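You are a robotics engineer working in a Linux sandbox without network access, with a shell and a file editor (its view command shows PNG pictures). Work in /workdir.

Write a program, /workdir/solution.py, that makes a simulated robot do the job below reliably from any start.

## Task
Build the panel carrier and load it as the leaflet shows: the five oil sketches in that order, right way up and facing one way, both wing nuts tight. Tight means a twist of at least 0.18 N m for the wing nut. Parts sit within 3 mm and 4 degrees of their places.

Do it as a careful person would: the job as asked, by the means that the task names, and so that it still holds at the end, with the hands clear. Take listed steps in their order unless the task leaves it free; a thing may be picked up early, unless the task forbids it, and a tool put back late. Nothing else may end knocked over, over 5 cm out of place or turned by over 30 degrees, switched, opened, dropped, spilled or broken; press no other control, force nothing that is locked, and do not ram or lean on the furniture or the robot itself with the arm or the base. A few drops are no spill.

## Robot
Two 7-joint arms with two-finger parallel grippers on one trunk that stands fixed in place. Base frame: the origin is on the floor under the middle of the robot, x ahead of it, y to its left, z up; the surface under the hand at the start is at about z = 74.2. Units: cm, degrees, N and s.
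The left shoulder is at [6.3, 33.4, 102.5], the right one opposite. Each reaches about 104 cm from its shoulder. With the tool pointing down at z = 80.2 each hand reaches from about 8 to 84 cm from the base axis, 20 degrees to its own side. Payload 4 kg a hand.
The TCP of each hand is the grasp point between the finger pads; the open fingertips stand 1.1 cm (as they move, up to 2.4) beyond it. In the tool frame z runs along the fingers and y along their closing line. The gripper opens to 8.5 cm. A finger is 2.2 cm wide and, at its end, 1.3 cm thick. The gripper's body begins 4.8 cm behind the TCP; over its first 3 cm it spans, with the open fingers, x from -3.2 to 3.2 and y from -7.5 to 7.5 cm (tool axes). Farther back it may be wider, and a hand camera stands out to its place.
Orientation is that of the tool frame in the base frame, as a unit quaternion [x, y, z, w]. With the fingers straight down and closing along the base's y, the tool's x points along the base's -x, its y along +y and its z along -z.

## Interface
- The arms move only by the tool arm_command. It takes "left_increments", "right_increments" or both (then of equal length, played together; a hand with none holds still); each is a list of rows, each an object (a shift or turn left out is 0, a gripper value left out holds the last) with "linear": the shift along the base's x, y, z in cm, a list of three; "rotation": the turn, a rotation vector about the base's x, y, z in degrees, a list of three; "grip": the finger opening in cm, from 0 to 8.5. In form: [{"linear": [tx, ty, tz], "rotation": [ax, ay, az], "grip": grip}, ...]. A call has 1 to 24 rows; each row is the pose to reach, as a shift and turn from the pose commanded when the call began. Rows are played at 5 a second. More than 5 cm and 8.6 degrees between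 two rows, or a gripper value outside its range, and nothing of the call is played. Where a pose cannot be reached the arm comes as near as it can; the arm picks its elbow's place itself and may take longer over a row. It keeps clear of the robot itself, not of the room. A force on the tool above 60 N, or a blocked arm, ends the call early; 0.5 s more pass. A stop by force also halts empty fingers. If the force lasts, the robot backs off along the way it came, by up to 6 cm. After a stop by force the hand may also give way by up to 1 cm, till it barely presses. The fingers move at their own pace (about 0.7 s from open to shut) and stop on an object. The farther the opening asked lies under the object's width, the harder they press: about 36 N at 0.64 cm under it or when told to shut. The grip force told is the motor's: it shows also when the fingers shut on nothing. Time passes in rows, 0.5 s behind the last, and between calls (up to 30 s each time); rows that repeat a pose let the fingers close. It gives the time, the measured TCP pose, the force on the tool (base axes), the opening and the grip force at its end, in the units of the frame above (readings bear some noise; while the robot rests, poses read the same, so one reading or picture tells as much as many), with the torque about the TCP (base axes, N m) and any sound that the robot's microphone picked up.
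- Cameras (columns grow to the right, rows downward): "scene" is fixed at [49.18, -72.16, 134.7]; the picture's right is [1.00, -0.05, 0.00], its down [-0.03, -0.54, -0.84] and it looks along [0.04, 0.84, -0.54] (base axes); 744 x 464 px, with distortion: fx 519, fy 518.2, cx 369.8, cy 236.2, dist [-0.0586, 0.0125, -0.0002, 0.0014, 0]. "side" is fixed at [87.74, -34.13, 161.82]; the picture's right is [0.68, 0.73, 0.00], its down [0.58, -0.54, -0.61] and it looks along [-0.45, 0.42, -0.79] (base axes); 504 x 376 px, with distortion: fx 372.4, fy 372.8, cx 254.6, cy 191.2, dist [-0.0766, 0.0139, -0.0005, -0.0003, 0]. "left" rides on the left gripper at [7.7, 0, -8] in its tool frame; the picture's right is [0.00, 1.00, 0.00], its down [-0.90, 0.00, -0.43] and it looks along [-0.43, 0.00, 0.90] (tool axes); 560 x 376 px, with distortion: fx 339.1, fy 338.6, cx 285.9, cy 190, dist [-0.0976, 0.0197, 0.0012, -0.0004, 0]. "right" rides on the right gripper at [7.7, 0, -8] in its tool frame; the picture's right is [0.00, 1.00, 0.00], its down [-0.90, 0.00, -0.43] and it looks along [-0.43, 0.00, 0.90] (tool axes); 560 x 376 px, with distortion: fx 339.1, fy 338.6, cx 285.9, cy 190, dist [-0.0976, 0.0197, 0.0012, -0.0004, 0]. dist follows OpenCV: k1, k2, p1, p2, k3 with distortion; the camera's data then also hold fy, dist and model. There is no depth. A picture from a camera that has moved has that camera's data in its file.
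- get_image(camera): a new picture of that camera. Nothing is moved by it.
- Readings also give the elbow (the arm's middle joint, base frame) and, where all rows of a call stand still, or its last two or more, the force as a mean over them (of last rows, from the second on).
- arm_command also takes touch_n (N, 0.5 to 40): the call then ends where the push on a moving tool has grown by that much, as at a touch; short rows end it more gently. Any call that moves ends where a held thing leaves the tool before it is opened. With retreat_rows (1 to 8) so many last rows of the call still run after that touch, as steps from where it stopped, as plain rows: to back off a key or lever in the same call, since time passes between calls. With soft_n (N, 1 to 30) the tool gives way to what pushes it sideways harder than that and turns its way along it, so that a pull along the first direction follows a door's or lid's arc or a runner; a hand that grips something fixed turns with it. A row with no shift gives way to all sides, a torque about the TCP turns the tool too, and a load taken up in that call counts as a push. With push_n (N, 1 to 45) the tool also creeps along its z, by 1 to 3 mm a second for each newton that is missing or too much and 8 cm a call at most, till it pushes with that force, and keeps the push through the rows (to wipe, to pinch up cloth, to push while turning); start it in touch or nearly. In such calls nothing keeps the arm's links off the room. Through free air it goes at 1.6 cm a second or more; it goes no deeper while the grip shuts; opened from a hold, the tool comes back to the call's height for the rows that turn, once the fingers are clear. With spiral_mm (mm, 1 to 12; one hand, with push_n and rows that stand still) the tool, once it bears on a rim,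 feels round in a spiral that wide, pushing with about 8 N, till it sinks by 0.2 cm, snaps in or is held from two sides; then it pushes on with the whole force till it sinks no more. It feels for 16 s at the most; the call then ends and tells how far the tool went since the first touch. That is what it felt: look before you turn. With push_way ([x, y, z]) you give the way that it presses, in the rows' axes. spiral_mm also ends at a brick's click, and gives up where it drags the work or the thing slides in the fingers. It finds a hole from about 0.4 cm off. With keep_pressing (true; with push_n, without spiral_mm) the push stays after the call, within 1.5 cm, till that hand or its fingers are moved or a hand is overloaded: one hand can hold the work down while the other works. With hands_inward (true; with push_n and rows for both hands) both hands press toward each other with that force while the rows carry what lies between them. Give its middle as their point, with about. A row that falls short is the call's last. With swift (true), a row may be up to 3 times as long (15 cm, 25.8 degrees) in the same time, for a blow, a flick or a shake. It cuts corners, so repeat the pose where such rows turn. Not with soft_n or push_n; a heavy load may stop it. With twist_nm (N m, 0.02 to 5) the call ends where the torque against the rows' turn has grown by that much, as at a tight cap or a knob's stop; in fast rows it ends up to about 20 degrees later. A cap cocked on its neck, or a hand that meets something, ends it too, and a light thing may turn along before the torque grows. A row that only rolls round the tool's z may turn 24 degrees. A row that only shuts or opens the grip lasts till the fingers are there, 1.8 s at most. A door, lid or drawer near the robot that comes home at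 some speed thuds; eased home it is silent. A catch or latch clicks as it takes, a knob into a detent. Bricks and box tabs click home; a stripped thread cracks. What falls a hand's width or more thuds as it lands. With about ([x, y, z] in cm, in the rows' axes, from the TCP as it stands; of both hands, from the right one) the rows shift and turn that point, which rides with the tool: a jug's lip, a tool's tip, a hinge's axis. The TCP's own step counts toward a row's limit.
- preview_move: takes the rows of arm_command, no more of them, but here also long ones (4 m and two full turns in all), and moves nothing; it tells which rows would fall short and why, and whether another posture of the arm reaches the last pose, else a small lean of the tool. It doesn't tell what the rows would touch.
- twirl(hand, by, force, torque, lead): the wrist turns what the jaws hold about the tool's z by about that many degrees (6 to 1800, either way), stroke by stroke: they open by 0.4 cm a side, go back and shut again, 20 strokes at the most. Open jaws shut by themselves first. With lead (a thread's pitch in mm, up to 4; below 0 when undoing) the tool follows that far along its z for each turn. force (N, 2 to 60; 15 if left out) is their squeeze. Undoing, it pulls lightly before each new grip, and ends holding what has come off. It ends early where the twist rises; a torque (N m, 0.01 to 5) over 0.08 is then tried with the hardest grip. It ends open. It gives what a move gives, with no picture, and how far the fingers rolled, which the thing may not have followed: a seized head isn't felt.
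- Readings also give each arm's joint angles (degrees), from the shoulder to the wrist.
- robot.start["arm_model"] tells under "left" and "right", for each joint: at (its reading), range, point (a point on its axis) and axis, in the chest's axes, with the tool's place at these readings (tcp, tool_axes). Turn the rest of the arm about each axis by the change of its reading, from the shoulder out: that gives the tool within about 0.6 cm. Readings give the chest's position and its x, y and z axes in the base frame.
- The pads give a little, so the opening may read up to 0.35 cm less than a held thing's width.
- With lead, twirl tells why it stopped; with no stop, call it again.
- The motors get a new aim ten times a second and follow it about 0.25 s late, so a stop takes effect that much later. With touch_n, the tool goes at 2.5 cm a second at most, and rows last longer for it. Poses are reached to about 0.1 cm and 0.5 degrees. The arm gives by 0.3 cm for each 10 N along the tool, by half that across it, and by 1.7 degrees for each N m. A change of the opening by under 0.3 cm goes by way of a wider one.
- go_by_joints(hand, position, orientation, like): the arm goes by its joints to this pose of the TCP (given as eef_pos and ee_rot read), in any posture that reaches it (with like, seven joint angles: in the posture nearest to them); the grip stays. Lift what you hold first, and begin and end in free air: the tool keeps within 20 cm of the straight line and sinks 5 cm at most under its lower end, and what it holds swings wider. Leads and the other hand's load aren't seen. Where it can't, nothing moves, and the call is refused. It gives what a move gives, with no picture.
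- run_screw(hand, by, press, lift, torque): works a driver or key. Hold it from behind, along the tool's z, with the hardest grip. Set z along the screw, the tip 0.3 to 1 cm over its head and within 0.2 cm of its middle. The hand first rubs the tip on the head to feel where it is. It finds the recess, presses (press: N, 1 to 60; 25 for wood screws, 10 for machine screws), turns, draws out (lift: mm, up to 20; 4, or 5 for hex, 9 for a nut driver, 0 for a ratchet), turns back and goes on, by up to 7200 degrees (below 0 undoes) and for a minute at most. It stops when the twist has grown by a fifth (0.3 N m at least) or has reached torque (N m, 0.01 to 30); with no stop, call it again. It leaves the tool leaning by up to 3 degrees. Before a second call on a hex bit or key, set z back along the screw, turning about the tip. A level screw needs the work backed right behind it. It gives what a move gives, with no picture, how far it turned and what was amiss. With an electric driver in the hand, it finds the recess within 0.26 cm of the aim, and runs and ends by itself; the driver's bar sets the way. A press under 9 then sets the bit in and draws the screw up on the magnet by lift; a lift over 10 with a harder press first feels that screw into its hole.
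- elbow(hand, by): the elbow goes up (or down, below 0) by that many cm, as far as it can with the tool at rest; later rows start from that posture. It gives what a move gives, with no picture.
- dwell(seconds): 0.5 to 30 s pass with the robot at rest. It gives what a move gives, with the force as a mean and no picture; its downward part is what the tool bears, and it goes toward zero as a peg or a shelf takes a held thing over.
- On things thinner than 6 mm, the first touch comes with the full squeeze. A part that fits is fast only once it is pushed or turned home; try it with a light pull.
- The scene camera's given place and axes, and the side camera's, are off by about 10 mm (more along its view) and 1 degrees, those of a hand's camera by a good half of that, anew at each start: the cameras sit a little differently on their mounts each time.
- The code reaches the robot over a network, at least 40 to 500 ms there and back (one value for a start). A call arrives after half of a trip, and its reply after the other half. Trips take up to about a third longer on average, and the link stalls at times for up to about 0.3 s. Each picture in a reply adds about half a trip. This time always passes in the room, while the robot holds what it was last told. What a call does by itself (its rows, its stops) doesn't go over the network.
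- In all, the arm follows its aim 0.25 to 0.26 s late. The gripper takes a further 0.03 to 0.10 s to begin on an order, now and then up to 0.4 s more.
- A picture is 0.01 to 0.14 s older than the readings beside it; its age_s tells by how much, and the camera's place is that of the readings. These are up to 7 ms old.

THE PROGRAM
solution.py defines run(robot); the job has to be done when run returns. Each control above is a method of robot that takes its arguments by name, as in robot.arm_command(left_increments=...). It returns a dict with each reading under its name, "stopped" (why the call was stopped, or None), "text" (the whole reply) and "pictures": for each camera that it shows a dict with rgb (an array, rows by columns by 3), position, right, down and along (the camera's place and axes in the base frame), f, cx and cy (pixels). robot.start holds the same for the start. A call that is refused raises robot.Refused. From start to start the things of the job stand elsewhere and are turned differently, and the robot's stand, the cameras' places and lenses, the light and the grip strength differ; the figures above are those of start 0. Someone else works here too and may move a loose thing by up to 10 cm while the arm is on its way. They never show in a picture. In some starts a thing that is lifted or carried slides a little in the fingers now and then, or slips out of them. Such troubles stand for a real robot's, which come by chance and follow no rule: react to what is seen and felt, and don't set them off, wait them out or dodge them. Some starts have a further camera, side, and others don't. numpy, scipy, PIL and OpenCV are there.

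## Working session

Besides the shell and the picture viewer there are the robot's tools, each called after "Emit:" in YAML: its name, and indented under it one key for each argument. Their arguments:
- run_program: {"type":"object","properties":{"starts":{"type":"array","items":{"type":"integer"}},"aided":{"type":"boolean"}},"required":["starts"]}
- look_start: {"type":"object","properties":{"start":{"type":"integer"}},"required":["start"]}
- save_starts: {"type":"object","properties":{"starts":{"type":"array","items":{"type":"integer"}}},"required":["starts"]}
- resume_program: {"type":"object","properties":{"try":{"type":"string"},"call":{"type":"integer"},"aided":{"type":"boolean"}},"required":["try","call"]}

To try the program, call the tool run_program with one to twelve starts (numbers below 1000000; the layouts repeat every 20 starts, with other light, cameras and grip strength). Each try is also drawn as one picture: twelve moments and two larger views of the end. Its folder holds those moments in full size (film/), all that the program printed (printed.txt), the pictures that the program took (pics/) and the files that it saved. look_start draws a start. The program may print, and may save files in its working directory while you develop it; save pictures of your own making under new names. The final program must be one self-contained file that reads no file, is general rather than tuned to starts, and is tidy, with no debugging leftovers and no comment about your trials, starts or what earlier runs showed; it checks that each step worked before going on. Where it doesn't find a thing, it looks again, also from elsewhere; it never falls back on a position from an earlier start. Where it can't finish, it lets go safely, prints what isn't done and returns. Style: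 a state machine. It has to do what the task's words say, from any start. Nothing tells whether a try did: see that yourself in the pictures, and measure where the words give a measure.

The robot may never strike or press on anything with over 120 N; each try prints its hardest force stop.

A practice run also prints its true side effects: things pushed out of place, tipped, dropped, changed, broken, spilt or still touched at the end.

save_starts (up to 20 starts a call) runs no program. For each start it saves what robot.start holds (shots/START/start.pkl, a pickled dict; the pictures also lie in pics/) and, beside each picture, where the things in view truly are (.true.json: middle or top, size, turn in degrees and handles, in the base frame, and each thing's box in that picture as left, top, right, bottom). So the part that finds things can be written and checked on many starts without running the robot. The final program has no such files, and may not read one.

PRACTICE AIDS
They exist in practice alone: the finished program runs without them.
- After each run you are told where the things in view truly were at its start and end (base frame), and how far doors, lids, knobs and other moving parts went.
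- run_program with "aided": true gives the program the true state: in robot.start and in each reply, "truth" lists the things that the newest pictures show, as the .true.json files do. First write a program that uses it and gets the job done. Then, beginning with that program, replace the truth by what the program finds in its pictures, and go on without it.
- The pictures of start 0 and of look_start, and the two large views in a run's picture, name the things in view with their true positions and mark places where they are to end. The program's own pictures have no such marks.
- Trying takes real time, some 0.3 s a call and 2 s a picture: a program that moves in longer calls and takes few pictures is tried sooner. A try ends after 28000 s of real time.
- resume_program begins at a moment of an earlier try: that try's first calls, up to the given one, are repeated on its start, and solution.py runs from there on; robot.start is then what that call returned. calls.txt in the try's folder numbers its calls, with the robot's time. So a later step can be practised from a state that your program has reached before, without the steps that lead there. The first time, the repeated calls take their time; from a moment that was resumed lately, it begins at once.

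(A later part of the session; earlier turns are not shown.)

```bash
cd /workdir; cat src/a_geometry.py src/b_parts.py src/c_vision.py
```

```text
import copy
import itertools
import math

import cv2
import numpy as np
from scipy import fft
from scipy.optimize import least_squares
from scipy.spatial import ConvexHull, cKDTree
from scipy.spatial.transform import Rotation

UP = np.array([0.0, 0.0, 1.0])


# ---------------------------------------------------------------- poses (4 x 4, cm, degrees)

def pose(position=(0, 0, 0), turn=(0, 0, 0)):
    """The pose with this position and this rotation vector."""
    matrix = np.eye(4)
    matrix[:3, :3] = Rotation.from_rotvec(np.array(turn, float), degrees=True).as_matrix()
    matrix[:3, 3] = position
    return matrix


def upright(position, yaw):
    return pose(position, (0, 0, yaw))


def lifted(place, height):
    return pose((0, 0, height)) @ place


def inverse(matrix):
    return np.linalg.inv(matrix)


def apply(matrix, points):
    return np.asarray(points, float) @ matrix[:3, :3].T + matrix[:3, 3]


def turn_of(matrix):
    return Rotation.from_matrix(matrix[:3, :3]).as_rotvec(degrees=True)


def yaw_of(matrix):
    return math.degrees(math.atan2(matrix[1, 0], matrix[0, 0]))


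def tilt_of(matrix):
    return math.degrees(math.acos(min(1.0, max(-1.0, matrix[2, 2]))))


def wrap(angle, period=360.0):
    return (angle + period / 2) % period - period / 2


def unit(vectors):
    vectors = np.asarray(vectors, float)
    return vectors / (np.linalg.norm(vectors, axis=-1, keepdims=True) + 1e-12)


def distance(a, b):
    """The level distance between two poses."""
    return float(np.linalg.norm(a[:2, 3] - b[:2, 3]))


def from_axes(position, axes):
    left, _, right = np.linalg.svd(np.array(axes, float).T)
    matrix = pose(position)
    matrix[:3, :3] = left @ right
    return matrix


HALF_TURN = upright((0, 0, 0), 180)


# ---------------------------------------------------------------- shapes

def box(x, y, z):
    return np.array(list(itertools.product(x, y, z)), float)


def ring(centre, u, v, count=20):
    angles = np.linspace(0, 2 * np.pi, count, endpoint=False)[:, None]
    return np.array(centre, float) + np.cos(angles) * u + np.sin(angles) * v


def cylinder(start, end, radius, end_radius=None):
    axis = unit(np.subtract(end, start))
    u = unit(np.cross(axis, (0.0, 1.0, 0.0) if abs(axis[1]) < 0.9 else UP))
    v = np.cross(axis, u)
    end_radius = end_radius or radius
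    return np.vstack([ring(start, radius * u, radius * v), ring(end, end_radius * u, end_radius * v)])


class Solids:
    """A union of convex solids, each given by its corners."""

    def __init__(self, solids):
        self.solids = solids
        self.hulls = [ConvexHull(solid) for solid in solids]
        self.planes = [np.unique(np.round(hull.equations, 6), axis=0) for hull in self.hulls]
        self.corners = np.vstack(solids)
        self.low, self.high = self.corners.min(0), self.corners.max(0)

    def clearance(self, points):
        """About how far each point lies outside."""
        return np.min([(points @ p[:, :3].T + p[:, 3]).max(1) for p in self.planes], axis=0)

    def hides(self, points, eye, grow=-0.01):
        """Which points lie behind the solids, seen from the eye."""
        hidden = np.zeros(len(points), bool)
        for planes in self.planes:
            at_point = points @ planes[:, :3].T + planes[:, 3] - grow
            slope = planes[:, :3] @ eye + planes[:, 3] - grow - at_point
            slope[np.abs(slope) < 1e-9] = 1e-9
            crossing = -at_point / slope
            enter = np.where(slope < 0, crossing, 0).max(1)
            leave = np.where(slope > 0, crossing, 1).min(1)
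            hidden |= np.maximum(enter, 0) < np.minimum(leave, 1)
        return hidden


class Shape(Solids):
    """Solids with sample points on their edges and round the holes in their top."""

    def __init__(self, solids, holes=(), spacing=0.25, least=1):
        super().__init__(solids)
        self.holes = holes
        edges = [edge for hull in self.hulls for edge in self._edges(hull)]
        for centre, radius in holes:
            rim = ring(centre, (radius, 0, 0), (0, radius, 0))
            edges += [(a, b, UP, UP) for a, b in zip(rim, np.roll(rim, 1, 0))]
        samples, weights = [], []
        for a, b, first, second in edges:
            count = max(least, round(np.linalg.norm(b - a) / spacing))
            samples += [(a + (b - a) * (k + 0.5) / count, unit(b - a), first, second) for k in range(count)]
            weights += [min(1.0, (6 / count) ** 0.5)] * count
        points, tangents, first, second = np.array(samples).transpose(1, 0, 2)
        cosine = (first * second).sum(1)
        sharp = (cosine < 0.8) | (cosine > 0.9999)
        outside = points + 0.004 * (first + second)
        across = 0.02 * unit(first - second) * sharp[:, None]
        keep = np.minimum(self.clearance(outside + across), self.clearance(outside - across)) > 0
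        self.points, self.tangents, self.sharp = points[keep], tangents[keep], sharp[keep]
        self.normals, self.weights = np.stack([first[keep], second[keep]]), np.array(weights)[keep]

    @staticmethod
    def _edges(hull):
        for i, neighbours in enumerate(hull.neighbors):
            for j in neighbours[neighbours > i]:
                first, second = hull.equations[i, :3], hull.equations[j, :3]
                if first @ second < 0.9999:
                    a, b = hull.points[np.intersect1d(hull.simplices[i], hull.simplices[j])]
                    yield a, b, first, second

    def outline(self, eye):
        """The edge samples that show from the eye, as rows: point, tangent, outward way on a silhouette, weight."""
        facing = ((eye - self.points) * self.normals).sum(2) > 0
        shown = np.where(self.sharp, facing.any(0), facing[0] != facing[1])
        shown[shown] = ~self.hides(self.points[shown], eye)
        outward = self.normals.sum(0) * (facing[0] != facing[1])[:, None]
        return np.c_[self.points, self.tangents, outward, self.weights][shown]


# ---------------------------------------------------------------- the parts
# Each part's frame has its origin in the middle of its foot, x along its length and z up.

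HOUSING_Z, DECK_Z = 1.2, 1.7
ROD_X, ROD_TOP = 8.62, 14.05
BOARD_TOP, BORE_Y, GROOVE_PITCH, GROOVE_FLOOR = 10.86, -0.4, 2.0, 0.6
SKETCH_TOP, SLOT_Z = 10.0, 0.6
BAR_TOP, GRIP_Z = 1.1, 4.33
HUB_TOP, NUT_TOP, THREAD_PITCH = 1.0, 2.26, 0.1
NUT_SEAT_Z = HOUSING_Z + BOARD_TOP + BAR_TOP
LEAFLET_WIDTH, LEAFLET_DEPTH, LEAFLET_HEIGHT = 42.0, 18.6, 26.5


def base_shape():
    width = (-5.8, 5.8)
    solids = [box((-10.8, 10.8), width, (0, HOUSING_Z))]
    solids += [box(x, width, (HOUSING_Z, DECK_Z)) for x in ((-10.8, -9.48), (-6.95, 6.95), (9.48, 10.8))]
    solids += [cylinder((x, 0, HOUSING_Z), (x, 0, ROD_TOP), 0.29) for x in (-ROD_X, ROD_X)]
    return Shape(solids)


def board_shape():
    """The grooves are on the +y side."""
    walls = [-5.6] + [k * GROOVE_PITCH + side * 0.28 for k in range(-2, 3) for side in (-1, 1)] + [5.6]
    solids = [box((-5.6, 5.6), (-1.2, GROOVE_FLOOR), (0, BOARD_TOP))]
    solids += [box(rib, (GROOVE_FLOOR, 1.2), (0, BOARD_TOP)) for rib in zip(walls[::2], walls[1::2])]
    return Shape(solids, [((0, BORE_Y, BOARD_TOP), 0.355)], spacing=0.2)


def handle_shape():
    solids = [box((-10.4, 10.4), (-1.5, 1.5), (0, BAR_TOP)), cylinder((-3.6, 0, GRIP_Z), (3.6, 0, GRIP_Z), 0.45)]
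    solids += [cylinder((x, 0, BAR_TOP), (x, 0, GRIP_Z - 0.8), 0.45) for x in (-4.5, 4.5)]
    return Shape(solids, [((x, 0, BAR_TOP), 0.365) for x in (-ROD_X, ROD_X)], spacing=0.2)


def nut_shape():
    wings = [cylinder((x, -0.2, 1.58), (x, 0.2, 1.58), 0.66) for x in (-1.2, 1.2)]
    return Shape([cylinder((0, 0, 0), (0, 0, HUB_TOP), 0.85)] + wings, [((0, 0, HUB_TOP), 0.31)], spacing=0.1)


def leaflet_shape():
    """The origin is the middle of the lower edge; the sheet leans back toward +y."""
    side = [(0, 0), (LEAFLET_DEPTH, LEAFLET_HEIGHT), (LEAFLET_DEPTH, 0)]
    return Shape([np.array([(x, y, z) for x in (-LEAFLET_WIDTH / 2, LEAFLET_WIDTH / 2) for y, z in side])],
                 spacing=0.5)


BASE, BOARD, HANDLE, NUT, LEAFLET = base_shape(), board_shape(), handle_shape(), nut_shape(), leaflet_shape()
SKETCH = Shape([box((-7.5, 7.5), (-0.2, 0.2), (0, SKETCH_TOP))], least=6)
STAND = Shape([box((-5.5, 5.5), (-13.5, 13.5), (0, 2.4))])


class Thing:
    """A part on the table, and where it was last seen."""

    def __init__(self, name, shape, place=None):
        self.name, self.shape, self.pose = name, shape, place
        self.colour = name if shape is SKETCH else None


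# ---------------------------------------------------------------- the gripper, in its tool frame

WRIST_BACK = 30.95
CAMERA_MOUNT = pose((7.695, 0, -7.97), (-19.98, -19.98, 88.38))


def fingertip(opening):
    """How far the fingertips stand beyond the TCP."""
    return 2.38 - 1.28 * (max(opening - 0.6, 0.0) / 7.9) ** 2


def fingers(opening):
    tip, half = fingertip(opening), opening / 2
    solids = []
    for side in (-1, 1):
        solids.append(box((-1.1, 1.1), (side * half, side * (half + 1.35)), (tip - 3.8, tip)))
        solids.append(box((-1.5, 1.5), (side * half, side * (half + 1.9)), (tip - 6, tip - 2.6)))
        solids.append(box((-1.9, 1.9), (0, side * min(7.5, half + 5.8)), (-8, tip - 5.0)))
    return solids


def hand_solids(opening):
    body = [box((-3.5, 3.5), (-6.5, 6.5), (-9, -4.8)), box((-6.5, 5), (-5, 5), (-30, -9)),
            box((4.5, 11.5), (-2.5, 2.5), (-13, -6.3)), box((4, 9), (-5, 5), (-22, -15))]
    return fingers(opening) + body


# ---------------------------------------------------------------- pictures

TABLE_COLOUR = np.array([108.0, 126.0, 108.0])
HUES = {'red': 3, 'yellow': 44, 'green': 128, 'blue': 214, 'purple': 272}
HARDBOARD_HUE = 25


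def told_pose(picture):
    return from_axes(picture['position'], [picture['right'], picture['down'], picture['along']])


class Eye:
    """A hand camera: its mount as told, the error of that mount, and its colour balance."""

    def __init__(self, mount):
        self.mount, self.error, self.gain, self.calibrated = mount, np.zeros(6), np.ones(3), False


class View:
    """One picture of a hand camera."""

    def __init__(self, picture, eye, opening):
        self.eye = eye
        self.rgb = np.asarray(picture['rgb'])[..., :3].astype(np.uint8)
        self.size = np.array(self.rgb.shape[1::-1])
        self.focus = np.array([picture['f'], picture.get('fy', picture['f'])], float)
        self.centre = np.array([picture['cx'], picture['cy']], float)
        self.distortion = np.array(picture.get('dist', np.zeros(5)), float)
        self.told = told_pose(picture)
        self.tool = self.told @ inverse(eye.mount)
        self.fingers = Solids(fingers(opening))

    def camera(self, error=None):
        error = self.eye.error if error is None else error
        return self.told @ pose(error[:3], error[3:6])

    def project(self, points):
        camera = self.camera()
        local = (points - camera[:3, 3]) @ camera[:3, :3]
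        x, y = np.moveaxis(local[..., :2] / np.maximum(local[..., 2:], 1e-3), -1, 0)
        k1, k2, p1, p2, k3 = self.distortion
        r2 = np.minimum(x * x + y * y, 2.0)
        radial = 1 + r2 * (k1 + r2 * (k2 + r2 * k3))
        bent = [x * radial + 2 * p1 * x * y + p2 * (r2 + 2 * x * x), y * radial + p1 * (r2 + 2 * y * y) + 2 * p2 * x * y]
        return np.stack(bent, -1) * self.focus + self.centre

    def inside(self, pixels, margin=0):
        return ((pixels >= margin) & (pixels <= self.size - 1 - margin)).all(-1)

    def unblocked(self, points, others=()):
        """Which points lie in the picture, with neither the fingers nor another thing in front."""
        eye = self.camera()[:3, 3]
        free = self.inside(self.project(points), 4)
        for solids, place, grow in [(self.fingers, self.tool, 0.12)] + [(t.shape, t.pose, 0.06) for t in others]:
            back = inverse(place)
            free[free] = ~solids.hides(apply(back, points[free]), apply(back, eye), grow)
        return free

    def finger_mask(self):
        mask = np.zeros(self.rgb.shape[:2], np.uint8)
        for solid in self.fingers.solids:
            pixels = np.clip(self.project(apply(self.tool, solid)), -3000, 3000)
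            cv2.fillConvexPoly(mask, cv2.convexHull(pixels.astype(np.int32)), 1)
        return cv2.dilate(mask, np.ones((9, 9), np.uint8)) > 0

    def table_mask(self):
        ratio = np.log((self.balanced(1.5) + 1) / TABLE_COLOUR)
        tint = np.linalg.norm(ratio[..., ::2] - ratio[..., 1:2], axis=2)
        green = (tint < 0.11) & (ratio[..., 1] > -0.9) & (ratio[..., 1] < 0.4) & ~self.finger_mask()
        green = cv2.morphologyEx(green.astype(np.uint8), cv2.MORPH_OPEN, np.ones((5, 5)))
        green = cv2.morphologyEx(green, cv2.MORPH_CLOSE, np.ones((9, 9)))
        return cv2.erode(green, np.ones((9, 9)), borderValue=0)

    def balanced(self, blur=0.6):
        return cv2.GaussianBlur(self.rgb.astype(np.float32), (0, 0), blur) * self.eye.gain.astype(np.float32)

    def cue(self, name):
        """A picture that is bright where a thing of that stuff or colour shows."""
        rgb = self.balanced()
        if name == 'wood':
            return np.clip((rgb[..., 0] - 110) / 100, 0, 1)
        if name == 'paper':
            return np.clip((rgb.min(2) - 115) / 40, 0, 1)
        return paint(rgb, name)


def paint(rgb, colour):
    """How much each pixel looks like that paint, from 0 to 1."""
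    hue, saturation, value = cv2.split(cv2.cvtColor(rgb.astype(np.float32) / 255, cv2.COLOR_RGB2HSV))
    width, least = {'red': (10, 0.3), 'yellow': (12, 0.45), 'green': (35, 0.22)}.get(colour, (24, 0.2))
    likeness = np.clip(1.5 - np.abs(wrap(hue - HUES[colour])) / width, 0, 1)
    return likeness * np.clip((saturation - least) / 0.15, 0, 1) * np.clip((value - 0.1) / 0.1, 0, 1)


def bare(rgb):
    """How much each pixel looks like the hardboard of a sketch's back, from 0 to 1."""
    hue, saturation, _ = cv2.split(cv2.cvtColor(rgb.astype(np.float32) / 255, cv2.COLOR_RGB2HSV))
    return np.clip(2.5 - np.abs(hue - HARDBOARD_HUE) / 5, 0, 1) * np.clip((saturation - 0.2) / 0.1, 0, 1)


def sample(image, pixels, method=cv2.INTER_LINEAR):
    return cv2.remap(image, pixels.astype(np.float32), None, method)


class Plan:
    """A level grid over the table, onto which pictures are laid."""

    def __init__(self, low, high, step):
        self.low, self.step = np.array(low, float), step
        self.xy = np.stack(np.meshgrid(*(np.arange(a, b, step) for a, b in zip(low, high)), indexing='ij'), -1)

    def point(self, index):
        return self.low + self.step * np.asarray(index)

    def pixels(self, view, z):
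        return view.project(np.dstack([self.xy, np.full(self.xy.shape[:2], z)]))


# ---------------------------------------------------------------- calibrating a hand camera on the table's grain

def balance(eye, views, table_z):
    """Sets the eye's gain so that the commonest colour on the table becomes TABLE_COLOUR."""
    plan = Plan((36, -50), (70, 50), 0.7)
    colours = []
    for view in views:
        pixels = plan.pixels(view, table_z)
        free = sample((~view.finger_mask()).astype(np.float32), pixels) > 0.99
        colours.append(sample(cv2.blur(view.rgb, (5, 5)), pixels)[free])
    colours = np.log(np.vstack(colours) + 1.0)
    tints = colours[:, ::2] - colours[:, 1:2]
    near = np.ones(len(colours), bool)
    for radius in (0.2, 0.1, 0.07, 0.07):
        near = np.linalg.norm(tints - np.median(tints[near], 0), axis=1) < radius
    eye.gain = TABLE_COLOUR / np.exp(np.median(colours[near], 0))


def table_grain(view, plan, z):
    pixels = plan.pixels(view, z)
    mask = sample(view.table_mask(), pixels, cv2.INTER_NEAREST).astype(np.float32)
    grey = sample(np.log(view.rgb.astype(np.float32).mean(2) + 10), pixels, cv2.INTER_CUBIC) * mask
    fine, coarse = (cv2.GaussianBlur(grey, (0, 0), s) / (cv2.GaussianBlur(mask, (0, 0), s) + 1e-6) for s in (1, 4))
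    return (fine - coarse) * mask, mask


def match_grain(first, second, reach, half=16, cell=32):
    """Pairs of grid indices where two laid-out pictures show the same patch of table."""
    shared = cv2.erode(first[1] * second[1], np.ones((2 * half + 1,) * 2), borderValue=0)
    detail = cv2.cornerMinEigenVal(first[0], half) * shared
    border = half + reach
    spots = []
    for row, column in itertools.product(*(range(border, n - border - cell, cell) for n in detail.shape)):
        _, best, _, (u, v) = cv2.minMaxLoc(detail[row:row + cell, column:column + cell])
        if best > 0:
            spots.append((best, row + v, column + u))
    pairs = []
    for _, row, column in sorted(spots, reverse=True)[:40]:
        score = cv2.matchTemplate(second[0][row - border:row + border + 1, column - border:column + border + 1],
                                  first[0][row - half:row + half + 1, column - half:column + half + 1],
                                  cv2.TM_CCOEFF_NORMED)
        _, best, _, (u, v) = cv2.minMaxLoc(score)
        if best < 0.65 or min(u, v) == 0 or max(u, v) == 2 * reach:
            continue
        near = score[v - 1:v + 2, u - 1:u + 2].astype(float)
        slope = np.array([near[2, 1] - near[0, 1], near[1, 2] - near[1, 0]]) / 2
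        mixed = (near[2, 2] + near[0, 0] - near[0, 2] - near[2, 0]) / 4
        bend = np.array([[near[2, 1] + near[0, 1] - 2 * best, mixed], [mixed, near[1, 2] + near[1, 0] - 2 * best]])
        if np.linalg.det(bend) > 1e-6:
            shift = np.array([v, u]) - reach - np.linalg.solve(bend, slope)
            pairs.append(((row, column), (row + shift[0], column + shift[1])))
    return pairs


def calibrate(eye, views, table_z):
    """Sets the eye's mount error so that all views agree on the table.

    Returns the table's height and the median disagreement, or None where too little table shows.
    """
    balance(eye, views, table_z)
    plan = Plan((18, -60), (85, 60), 0.125)
    prior = np.array([1, 1, 1, 1, 1, 1, 2.0])
    start = np.r_[np.zeros(6), table_z]
    for reach in (22, 4):
        grains = [table_grain(view, plan, table_z) for view in views]
        matches = [(i, j, *plan.point(pair)) for i, j in itertools.combinations(range(len(views)), 2)
                   for pair in match_grain(grains[i], grains[j], reach)]
        if len(matches) < 100:
            return None
        which = np.array([match[:2] for match in matches])
        points = np.dstack([np.array([match[2:] for match in matches]), np.full(which.shape, table_z)])
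        cameras = np.array([view.camera() for view in views])[which]
        rays = np.einsum('mkji,mkj->mki', cameras[..., :3, :3], points - cameras[..., :3, 3])

        def disagreement(values):
            moved = np.array([view.camera(values) for view in views])[which]
            ways = np.einsum('mkij,mkj->mki', moved[..., :3, :3], rays)
            hits = moved[..., :2, 3] + ways[..., :2] * ((values[6] - moved[..., 2, 3]) / ways[..., 2])[..., None]
            return np.r_[(hits[:, 0] - hits[:, 1]).ravel(), 0.02 * (values - start) / prior]

        values = np.r_[eye.error, table_z]
        for scale in (0.3, 0.04):
            values = least_squares(disagreement, values, loss='cauchy', f_scale=scale).x
        eye.error, table_z = values[:6], float(values[6])
    return table_z, float(np.median(np.abs(disagreement(values))))


# ---------------------------------------------------------------- finding things from above

def footprint(shape, level, margin):
    """The template of a shape's plan at a level: a function giving (inside, counts) for points of its frame."""
    def template(xy):
        points = np.c_[xy, np.full(len(xy), level)]
        inside = shape.clearance(points) < 0
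        for centre, radius in shape.holes:
            inside &= np.linalg.norm(xy - centre[:2], axis=1) > radius
        return inside, (np.abs(xy) < shape.high[:2] + margin).all(1)
    return template


def top_edge(xy):
    """The template of a sketch: paint on its top edge, and none behind or beside it."""
    x, y = np.abs(xy[:, 0]), xy[:, 1]
    return (x < 7.5) & (y < 0.2), (y > -0.3) & (y < np.where(x < 7.5, 1.0, 0.2)) & (x < 10)


def lower_edge(xy):
    """The template of the leaflet: paper behind its lower edge, and none before or beside it."""
    half = LEAFLET_WIDTH / 2
    x, y = np.abs(xy[:, 0]), xy[:, 1]
    return (y > 0) & (x < half), (y > -2.5) & (y < 1.5) & (x < half + 3)


def candidates(views, cue, z, template, radius, yaws, region, count=8):
    """Upright poses at height z where the template best fits the cue, as (score, pose), best first."""
    step = min(0.16 + radius / 55, 0.5)
    plan = Plan(np.subtract(region[0], radius), np.add(region[1], radius), step)
    total, weight = 0, 1e-6
    for view in views:
        pixels = plan.pixels(view, z)
        seen = sample((~view.finger_mask()).astype(np.float32), pixels)
        total, weight = total + seen * sample(view.cue(cue), pixels), weight + seen
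    image = (total / weight).astype(np.float32)
    half = int(radius / step)
    size = [fft.next_fast_len(n, real=True) for n in image.shape]
    spectrum, squares = fft.rfft2(image, size), fft.rfft2(image * image, size)
    offsets = np.stack(np.meshgrid(*[np.arange(-half, half + 1) * step] * 2, indexing='ij'), -1)

    def correlate(source, kernel):
        return fft.irfft2(source * kernel, size)[2 * half:image.shape[0], 2 * half:image.shape[1]]

    centres = plan.xy[half:-half, half:-half]
    best, best_yaw = np.zeros((2, *centres.shape[:2]))
    for yaw in np.arange(*yaws, math.degrees(2 * step / radius)):
        local = offsets.reshape(-1, 2) @ upright((0, 0, 0), yaw)[:2, :2]
        inside, counts = (a.reshape(offsets.shape[:2])[::-1, ::-1].astype(np.float32) for a in template(local))
        area = counts.sum()
        wanted = (inside - (inside * counts).sum() / area) * counts
        window = fft.rfft2(counts / area, size)
        variance = np.maximum(correlate(squares, window) - correlate(spectrum, window) ** 2, 0)
        score = correlate(spectrum, fft.rfft2(wanted, size)) / np.sqrt((wanted ** 2).sum() * area * (variance + 0.01))
        best_yaw[score > best] = yaw
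        best = np.maximum(best, score)
    found = []
    for _ in range(count):
        index = np.unravel_index(best.argmax(), best.shape)
        found.append((float(best[index]), upright((*centres[index], z), best_yaw[index])))
        best[np.linalg.norm(centres - centres[index], axis=2) < max(1.5, radius / 4)] = 0
    return found


# ---------------------------------------------------------------- fitting a shape's edges to pictures

def edge_samples(parts, place, view, others):
    """The visible edge samples of some parts (things posed relative to place), as Shape.outline gives them."""
    placed = [Thing(part.name, part.shape, place @ part.pose) for part in parts]
    samples = []
    for part, there in zip(parts, placed):
        rows = part.shape.outline(apply(inverse(there.pose), view.camera()[:3, 3]))
        blockers = [thing for thing in placed if thing is not there] + list(others)
        rows = rows[view.unblocked(apply(there.pose, rows[:, :3]), blockers)]
        turn = part.pose[:3, :3].T
        samples.append(np.c_[apply(part.pose, rows[:, :3]), rows[:, 3:6] @ turn, rows[:, 6:9] @ turn, rows[:, 9]])
    return np.vstack(samples)


def uncrowded(pixels, along, across):
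    """Leaves out samples beside which another edge runs so close that the two would blur into one."""
    keep = np.ones(len(pixels), bool)
    i, j = cKDTree(pixels).query_pairs(4.0, output_type='ndarray').T
    gap = np.abs(((pixels[i] - pixels[j]) * across[i]).sum(1))
    crowded = (gap > 0.8) & (gap < 3.0) & (np.abs((along[i] * along[j]).sum(1)) > 0.9)
    keep[i[crowded]] = keep[j[crowded]] = False
    return keep


def edge_profiles(image, pixels, along, across, reach):
    """For each sample, how steeply the colour changes at each half pixel across it, one step beyond the reach."""
    steps = np.arange(-reach - 1, reach + 1.01, 0.5)
    line = pixels[:, None] + steps[None, :, None] * across[:, None]
    colours = sum(sample(image, line + k * along[:, None], cv2.INTER_CUBIC) for k in (-1, 0, 1)) / 3
    return np.linalg.norm(colours[:, 2:] - colours[:, :-2], axis=2)


def ridges(profiles):
    """How clear an edge (0 to 1) lies at each half pixel within the reach."""
    here = profiles[:, 1:-1]
    return np.clip((here - 6) / 24, 0, 1) * ((here >= profiles[:, :-2]) & (here >= profiles[:, 2:]))


def clearest_edges(profiles, reach):
    """For each sample, the offset of its clearest edge, and how clear that is."""
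    steps, clarity, rows = np.arange(-reach, reach + 0.01, 0.5), ridges(profiles), np.arange(len(profiles))
    best = (np.sqrt(profiles[:, 1:-1]) * (clarity > 0) / (1 + (steps / reach) ** 2)).argmax(1)
    before, here, after = (profiles[rows, best + k] for k in range(3))
    offset = steps[best] + 0.25 * (before - after) / np.minimum(before + after - 2 * here, -1e-6)
    return np.clip(offset, -reach, reach), clarity[rows, best]


def vote(slopes, profiles, weights, freedom, reach):
    """The change of pose that lays most samples on edges at once, so that no edge is taken for its neighbour."""
    spread = np.minimum(freedom, 0.5 * reach / (np.percentile(np.abs(slopes), 95, axis=0) + 1e-9))
    every = len(slopes) // 500 + 1
    slopes, weights, marks = slopes[::every], weights[::every], np.pad(ridges(profiles[::every]), ((0, 0), (1, 1)))
    rows, random = np.arange(len(slopes)), np.random.default_rng(0)
    best = np.zeros((1, 6))
    for scale, blur in ((1.0, 3.0), (0.3, 2.0), (0.1, 1.5)):
        worth = np.minimum(cv2.GaussianBlur(marks, (13, 1), blur) * 2.5 * blur, 1) * weights[:, None]
        tries = np.repeat(best, 1200 // len(best), 0) + scale * spread * random.normal(size=(1200, 6))
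        tries[:len(best)] = best
        columns = np.clip(np.rint(2 * (tries @ slopes.T + reach) + 1), 0, marks.shape[1] - 1).astype(int)
        merit = worth[rows, columns].sum(1) / weights.sum() - 0.01 * np.square(tries / freedom).sum(1)
        best = tries[np.argsort(-merit)[:20]]
    return best[0]


class Fit:
    """A fitted pose, with the share of its visible edges that the pictures bear out: of all, and of those across it."""

    def __init__(self, place, support=0.0, cross_support=0.0):
        self.pose, self.support, self.cross_support = place, support, cross_support


def fit_edges(parts, guess, views, freedom, others=(), reach=9, pivot=(0, 0, 0), colour=None):
    """Fits the parts' edges to the views. freedom: how far the guess may be off, along and about its axes.

    reach: how many pixels from the guess edges are sought. With a colour, all that is not of that colour is dimmed first.
    """
    def moved(values):
        return guess @ pose(np.add(pivot, values[:3]), values[3:6]) @ pose(np.negative(pivot))

    def measure(view, image, values, reach):
        """Rows for the samples in one view: how each value shifts it, its weight, its way, and its profile."""
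        place = moved(values)
        samples = edge_samples(parts, place, view, others)
        if len(samples) < 5:
            return []
        points = samples[:, :3]
        pixels = view.project(apply(place, points))
        along = unit(view.project(apply(place, points + 0.01 * samples[:, 3:6])) - pixels)
        across = along[:, ::-1] * (-1, 1)
        shifted = [apply(moved(values + 0.01 * axis), points) for axis in np.eye(7)[:6]]
        shifted.append(apply(place, points + 0.01 * samples[:, 6:9]))
        slopes = ((view.project(np.array(shifted)) - pixels) * across).sum(2).T / 0.01
        slopes[:, 6] = np.sign(slopes[:, 6])
        profiles = edge_profiles(image, pixels + values[6] * slopes[:, 6:] * across, along, across, reach)
        return np.c_[slopes, samples[:, [9, 4]], profiles][uncrowded(pixels, along, across)]

    images = [view.balanced() * (0.3 + 0.7 * view.cue(colour)[..., None] if colour else 1) for view in views]
    # The seventh value is how many pixels too wide a silhouette looks.
    stiffness = np.diag(0.3 / np.square([*freedom, 0.3]))
    values = np.zeros(7)
    for reach in (reach, 4, 3, 2, 2):
        rows = [row for view, image in zip(views, images) for row in measure(view, image, values, reach)]
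        if len(rows) < 10:
            return Fit(guess)
        rows = np.array(rows)
        slopes, (weights, crosswise), profiles = rows[:, :7], rows[:, 7:9].T, rows[:, 9:]
        if reach > 6:
            values[:6] = vote(slopes[:, :6], profiles, weights, np.array(freedom), reach)
            continue
        offsets, clarity = clearest_edges(profiles, reach)
        change = np.zeros(7)
        for scale in np.geomspace(reach, max(0.7, reach / 4), 8):
            weighted = slopes * (weights * clarity / (1 + ((offsets - slopes @ change) / scale) ** 2))[:, None]
            change = np.linalg.solve(weighted.T @ slopes + stiffness, weighted.T @ offsets - stiffness @ values)
        values = values + change
    borne_out = (np.abs(offsets - slopes @ change) < 1) * clarity
    return Fit(moved(values), *(float(borne_out @ w / (w.sum() + 1e-6)) for w in (weights, weights * crosswise ** 2)))


def alone(shape):
    return [Thing('', shape, np.eye(4))]
```

```bash
cd /workdir; cat src/d_hand.py src/e_scene.py
```

```text
# ---------------------------------------------------------------- moving a hand

DOWN = pose(turn=(0, 180, 0))
ROWS_PER_CALL = 20
EASY_REACH, FULL_REACH, LEAST_REACH = 69.0, 73.0, 27.0


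def pointing_down(position, yaw, pitch=0.0):
    """A tool pose with the fingers down. At yaw 0 the camera is on the -x side; pitch -25 aims it straight down."""
    return upright(position, yaw) @ pose(turn=(0, -pitch, 0)) @ DOWN


def lean_and_yaw(tool):
    """Splits a tool's orientation into a yaw about the vertical and the lean (a rotation vector) that follows it."""
    axis = np.cross(-UP, tool[:3, 2])
    lean = unit(axis) * math.degrees(math.atan2(np.linalg.norm(axis), -tool[2, 2]))
    return lean, yaw_of(pose(turn=-lean) @ tool @ DOWN)


class Hand:
    """One arm with its gripper and camera."""

    def __init__(self, robot, name):
        self.robot, self.name = robot, name
        self.side = 1 if name == 'left' else -1
        start = robot.start
        model = start['arm_model'][name]
        chest = from_axes(start['chest position'], start['chest axes'])
        self.shoulder = apply(chest, model['point'][1])
        self.roll_sign = -np.sign(np.dot(model['axis'][6], model['tool_axes'][2]))
        self.reading, self.bias = start, np.eye(4)
        self.easy_angles = self.angles
        self.eye = Eye(CAMERA_MOUNT)

    def read_pose(self):
        matrix = pose(self.reading[self.name + '_eef_pos'])
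        matrix[:3, :3] = Rotation.from_quat(self.reading[self.name + '_ee_rot']).as_matrix()
        return matrix

    @property
    def tool(self):
        """The tool's pose as read, less the small bias that the last picture's camera pose showed."""
        return self.read_pose() @ self.bias

    @property
    def opening(self):
        return self.reading[self.name + '_width']

    @property
    def force(self):
        return np.array(self.reading.get(self.name + '_mean force') or self.reading[self.name + '_ft_force'])

    @property
    def torque(self):
        return np.array(self.reading[self.name + '_wrist_torque'])

    @property
    def angles(self):
        return list(self.reading[self.name + '_joint angles'])

    @property
    def wrist(self):
        """About the present twist, told by the last joint and so not limited to one turn."""
        return 180 + self.roll_sign * self.angles[6]

    def stretch(self, tool):
        """The distance from the shoulder to the wrist at a tool pose."""
        return float(np.linalg.norm(apply(tool, (0, 0, -WRIST_BACK)) - self.shoulder))

    def bearing(self, position):
        return math.degrees(math.atan2(position[1] - self.shoulder[1], position[0] - self.shoulder[0]))

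    def twist(self, tool):
        """The tool's yaw from the arm's bearing, 0 to 360: the wrist's range ends near both of these."""
        return (lean_and_yaw(tool)[1] - self.bearing(tool[:3, 3])) % 360

    def within_reach(self, tool):
        """The pose, leaned outward as far as the arm needs to reach it easily."""
        axis = unit(np.cross(tool[:3, 3] - self.shoulder, UP))
        for lean in range(0, 61):
            leaned = pose(tool[:3, 3], lean * axis) @ pose(-tool[:3, 3]) @ tool
            if self.stretch(leaned) <= EASY_REACH:
                break
        return leaned

    def path(self, target, step, turn_step):
        """Poses from the present one to the target; the wrist turns the way that its range allows."""
        twist = self.wrist + wrap(self.twist(self.tool) - self.wrist)
        here, there = self.tool[:3, 3], target[:3, 3]
        (lean, yaw), (new_lean, new_yaw) = lean_and_yaw(self.tool), lean_and_yaw(target)
        turn = wrap(new_yaw - yaw)
        if abs(turn) > 12 or distance(self.tool, target) > 5:
            turn = self.twist(target) + self.bearing(there) - twist - self.bearing(here)
        count = max(1, math.ceil(np.linalg.norm(there - here) / step),
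                    math.ceil(math.hypot(turn, np.linalg.norm(new_lean - lean)) / turn_step))
        return [pose(here + share * (there - here), lean + share * (new_lean - lean))
                @ pointing_down((0, 0, 0), yaw + share * turn) for share in np.arange(1, count + 1) / count]

    def play(self, poses, grip=None, **options):
        """One call through these poses. Returns why it was stopped, or None."""
        tool = self.tool
        rows = [{'linear': (p[:3, 3] - tool[:3, 3]).tolist(), 'rotation': turn_of(p @ inverse(tool)).tolist()}
                for p in poses]
        if grip is not None:
            for row in rows:
                row['grip'] = min(float(grip), 8.5)
        self.reading = self.robot.arm_command(**{self.name + '_increments': rows}, **options)
        stopped = self.reading['stopped']
        miss = inverse(poses[-1]) @ self.tool
        if not stopped and (np.linalg.norm(miss[:3, 3]) > 0.8 or np.linalg.norm(turn_of(miss)) > 3):
            stopped = 'fell short'
        return stopped

    def move(self, target, grip=None, step=3.5, turn_step=8.0, rest=1, **options):
        """Goes straight to a pose. Returns why it was stopped, or None."""
        poses = self.path(target, step, turn_step)
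        calls = math.ceil(len(poses) / ROWS_PER_CALL)
        for k in range(calls):
            part = poses[k * len(poses) // calls:(k + 1) * len(poses) // calls]
            stopped = self.play(part + part[-1:] * (rest if k == calls - 1 else 0), grip, **options)
            if stopped:
                return stopped
        return None

    def shift(self, by, **options):
        return self.move(pose(by) @ self.tool, **options)

    def roll(self, by, step, **options):
        """Turns the downward tool about the vertical, counterclockwise from above for by > 0."""
        count = math.ceil(abs(by) / step)
        return self.play([self.tool @ upright((0, 0, 0), -by * (k + 1) / count) for k in range(count)], **options)

    def unwind(self):
        """Goes back to an easy posture, a little higher, if the shoulder's joints have wound near their ends."""
        if max(abs(angle) for angle in self.angles[:5:2]) > 140:
            tool = self.within_reach(lifted(self.tool, 6))
            self.reading = self.robot.go_by_joints(
                hand=self.name, position=tool[:3, 3].tolist(), like=self.easy_angles[:6] + self.angles[6:],
                orientation=Rotation.from_matrix(tool[:3, :3]).as_quat().tolist())

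    def set_grip(self, opening):
        return self.play([self.tool] * 2, opening)

    def view(self):
        picture = self.robot.get_image(camera=self.name)['pictures'][self.name]
        view = View(picture, self.eye, self.opening)
        bias = inverse(self.read_pose()) @ view.tool
        if np.linalg.norm(bias[:3, 3]) < 0.2 and np.linalg.norm(turn_of(bias)) < 0.5:
            self.bias = bias
        return view

    def viewpoint(self, target, yaw, pitch, span):
        """The tool pose from which the camera has the target a little above the picture's middle, at that distance."""
        camera = pointing_down((0, 0, 0), yaw, pitch) @ self.eye.mount
        return pointing_down(np.asarray(target) - apply(camera, span * unit((0, -0.1, 1))), yaw, pitch)


# ---------------------------------------------------------------- what stands where

TABLE = ((18, -58), (84, 55))
# How far a guess may be off, along and about a thing's own axes.
ON_TABLE = (0.5, 0.5, 0.01, 0.02, 0.02, 5)
IN_STAND = (0.5, 0.5, 0.01, 1.0, 0.02, 5)
IN_CARRIER = (0.3, 0.3, 0.2, 0.3, 0.3, 2)
LEAST_SUPPORT = 0.4


class Look:
    """How a kind of thing is searched for: by a template of some cue at a level over its foot."""

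    def __init__(self, cue, level, template, radius, yaws, least_score, foot=0.0, freedom=ON_TABLE):
        self.cue, self.level, self.template, self.radius, self.yaws = cue, level, template, radius, yaws
        self.least_score, self.foot, self.freedom = least_score, foot, freedom


LOOKS = {
    'base': Look('wood', 1.5, footprint(BASE, 1.0, 1.5), 14.5, (0, 180), 0.55),
    'board': Look('wood', BOARD_TOP, footprint(BOARD, 10.8, 1.0), 7.2, (0, 360), 0.55),
    'handle': Look('wood', BAR_TOP, footprint(HANDLE, 1.0, 1.0), 12.0, (0, 180), 0.5),
    'nut': Look('yellow', 1.3, footprint(NUT, 0.97, 1.2), 3.8, (0, 180), 0.45),
    'leaflet': Look('paper', 0.0, lower_edge, 24.5, (-135, -45), 0.6),
    **{colour: Look(colour, SKETCH_TOP, top_edge, 10.0, (0, 360), 0.5, SLOT_Z, IN_STAND) for colour in HUES},
}


def best_views(views, shape, place, count=6):
    points = apply(place, shape.points[::7])
    merit = [view.unblocked(points).mean() / np.linalg.norm(view.camera()[:3, 3] - place[:3, 3]) ** 0.5
             for view in views]
    return [views[k] for k in np.argsort(merit)[::-1][:count] if merit[k] > 0.02]


def gap_between(shape, place, other):
    """About how far a shape at a place is from another thing."""
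    relative = inverse(other.pose) @ place
    reach = np.linalg.norm(shape.corners, axis=1).max() + np.linalg.norm(other.shape.corners, axis=1).max()
    if np.linalg.norm(relative[:3, 3]) > reach + 5:
        return 5.0
    return min(other.shape.clearance(apply(relative, shape.points)).min(),
               shape.clearance(apply(inverse(relative), other.shape.points)).min())


class Scene:
    """The things of the job. The carrier is the base with all that has been fitted to it."""

    def __init__(self, table_z):
        self.table_z = table_z
        self.base, self.handle = Thing('base', BASE, np.eye(4)), Thing('handle', HANDLE)
        self.leaflet = Thing('leaflet', LEAFLET)
        self.boards = [Thing('board', BOARD) for _ in range(2)]
        self.nuts = [Thing('nut', NUT) for _ in range(2)]
        self.sketches = {colour: Thing(colour, SKETCH) for colour in HUES}
        self.stand, self.table = Thing('stand', STAND), Thing('table', None, np.eye(4))
        self.sought = [*self.boards, self.handle, self.leaflet, *self.sketches.values(), *self.nuts]
        self.things = [self.base, self.stand, *self.sought]
        self.carrier, self.order, self.slots = [self.base], None, {}

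    def loose(self):
        return [thing for thing in self.sought if thing not in self.carrier]

    def parts_of(self, host):
        return self.carrier if host is self.base else [host]

    def others(self, *left_out):
        return [thing for thing in self.things if thing.pose is not None and thing not in left_out]

    def carrier_parts(self):
        return [Thing(part.name, part.shape, inverse(self.base.pose) @ part.pose) for part in self.carrier]

    def move_carrier(self, place):
        change = place @ inverse(self.base.pose)
        for part in self.carrier:
            part.pose = change @ part.pose

    def room(self, shape, place, *left_out):
        return min(gap_between(shape, place, thing) for thing in self.others(*left_out))

    def facing(self, sketch, place, views):
        """Above 0 if the views show that a sketch at that place has its paint in front (-y), below 0 if behind."""
        votes = []
        for view in views:
            camera = unit(apply(inverse(place), view.camera()[:3, 3]) - SKETCH_TOP * UP)
            if abs(camera[1]) > 0.12:
                side = np.sign(camera[1])
                face = apply(place, [(x, 0.22 * side, z) for x in range(-6, 7) for z in range(3, 10)])
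                rgb = sample(view.balanced(), view.project(face)[None])
                votes += list(side * (bare(rgb) - paint(rgb, sketch.name))[0, view.unblocked(face, self.others(sketch))])
        return sum(votes) / (len(votes) + 20)

    def level(self, place, foot=0.0):
        return upright((*place[:2, 3], self.table_z + foot), yaw_of(place))

    def fit_loose(self, thing, guess, views):
        look, top = LOOKS[thing.name], thing.shape.high * UP
        fit = fit_edges(alone(thing.shape), self.level(guess, look.foot), views, look.freedom, self.others(thing), 14,
                        top, thing.colour)
        return Fit(self.level(fit.pose @ pose(top), look.foot), fit.support, fit.cross_support)

    def fit_carrier(self, guess, views, *left_out):
        return fit_edges(self.carrier_parts(), self.level(guess), views, ON_TABLE, self.others(*self.carrier, *left_out))

    def guesses(self, thing, views, region):
        """The likely places of a loose thing in a region, with their scores, best first."""
        look = LOOKS[thing.name]
        z = self.table_z + look.foot + look.level
        found = [(score, self.level(place, look.foot))
                 for score, place in candidates(views, look.cue, z, look.template, look.radius, look.yaws, region)]
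        return [(score, place) for score, place in found if score > look.least_score and not self.taken(thing, place)]

    def search(self, thing, views, guesses):
        """The pose, near one of the guesses, that the views bear out best, or None."""
        if thing.colour and guesses:
            guesses = [(guesses[0][0], guesses[0][1] @ pose((along, 0, 0))) for along in (0, -1.3, 1.3)]
        found = []
        for score, place in guesses:
            fit = self.fit_loose(thing, place, best_views(views, thing.shape, place))
            if fit.support > LEAST_SUPPORT:
                found.append((score + fit.support, fit.pose))
            if len(found) == 3:
                break
        if not found:
            return None
        place = max(found, key=lambda entry: entry[0])[1]
        if thing.colour and self.facing(thing, place, views) < 0:
            return place @ HALF_TURN
        return place

    def search_carrier(self, views, region=TABLE, *left_out):
        """Looks for the carrier by its base and by the tops of its boards. Returns whether it was found."""
        fits = []
        for shape, name in ((BASE, 'base'), (BOARD, 'board')):
            look, parts = LOOKS[name], [part for part in self.carrier_parts() if part.shape is shape]
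            if not parts:
                continue
            z = self.table_z + parts[0].pose[2, 3] + look.level
            for _, place in candidates(views, look.cue, z, look.template, look.radius, look.yaws, region, count=3):
                for turn in (np.eye(4), HALF_TURN):
                    guess = self.level(place @ inverse(parts[0].pose) @ turn)
                    fit = self.fit_carrier(guess, best_views(views, BASE, guess), *left_out)
                    if fit.support > LEAST_SUPPORT + 0.1:
                        turned = abs(yaw_of(inverse(self.base.pose) @ fit.pose))
                        fits.append((fit.support - 0.03 * turned / 180, fit.pose))
        if fits:
            self.move_carrier(max(fits, key=lambda entry: entry[0])[1])
        return bool(fits)

    def search_loose(self, things, views, region=TABLE):
        """Finds some loose things anew. Returns those that were not found; they keep their last pose."""
        last = {thing: thing.pose for thing in things}
        # The sketches hide one another, so all are placed roughly before any is fitted.
        for thing in things:
            thing.pose = None
        rough = {sketch: self.guesses(sketch, views, region) for sketch in things if sketch.colour}
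        for sketch, guesses in rough.items():
            sketch.pose = guesses[0][1] if guesses else None
        self.place_stand()
        for thing in things:
            thing.pose = self.search(thing, views, rough[thing] if thing.colour else self.guesses(thing, views, region))
        self.place_stand()
        unseen = [thing for thing in things if thing.pose is None]
        for thing in unseen:
            thing.pose = last[thing]
        return unseen

    def place_stand(self):
        """The stand lies under its sketches: in their middle while it is full, and after that it moves with them."""
        inside = [sketch for sketch in self.sketches.values() if sketch.pose is not None and sketch not in self.carrier]
        if len(inside) == len(self.sketches):
            middle = np.median([sketch.pose[:2, 3] for sketch in inside], 0)
            self.stand.pose = upright((*middle, self.table_z), yaw_of(inside[0].pose))
            self.slots = {sketch: apply(inverse(self.stand.pose), sketch.pose[:3, 3]) for sketch in inside}
        elif inside and self.slots:
            yaw = yaw_of(self.stand.pose) + wrap(yaw_of(inside[0].pose) - yaw_of(self.stand.pose), 180)
            self.stand.pose = upright(inside[0].pose[:3, 3], yaw) @ pose(-self.slots[inside[0]])

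    def taken(self, thing, place):
        """Whether the thing at that place would lie inside another one."""
        core = apply(place, (thing.shape.solids[0] + thing.shape.solids[0].mean(0)) / 2)
        core = np.vstack([core, core.mean(0)])
        return any(other.shape.clearance(apply(inverse(other.pose), core)).min() < 0
                   for other in self.others(thing, self.stand))
```

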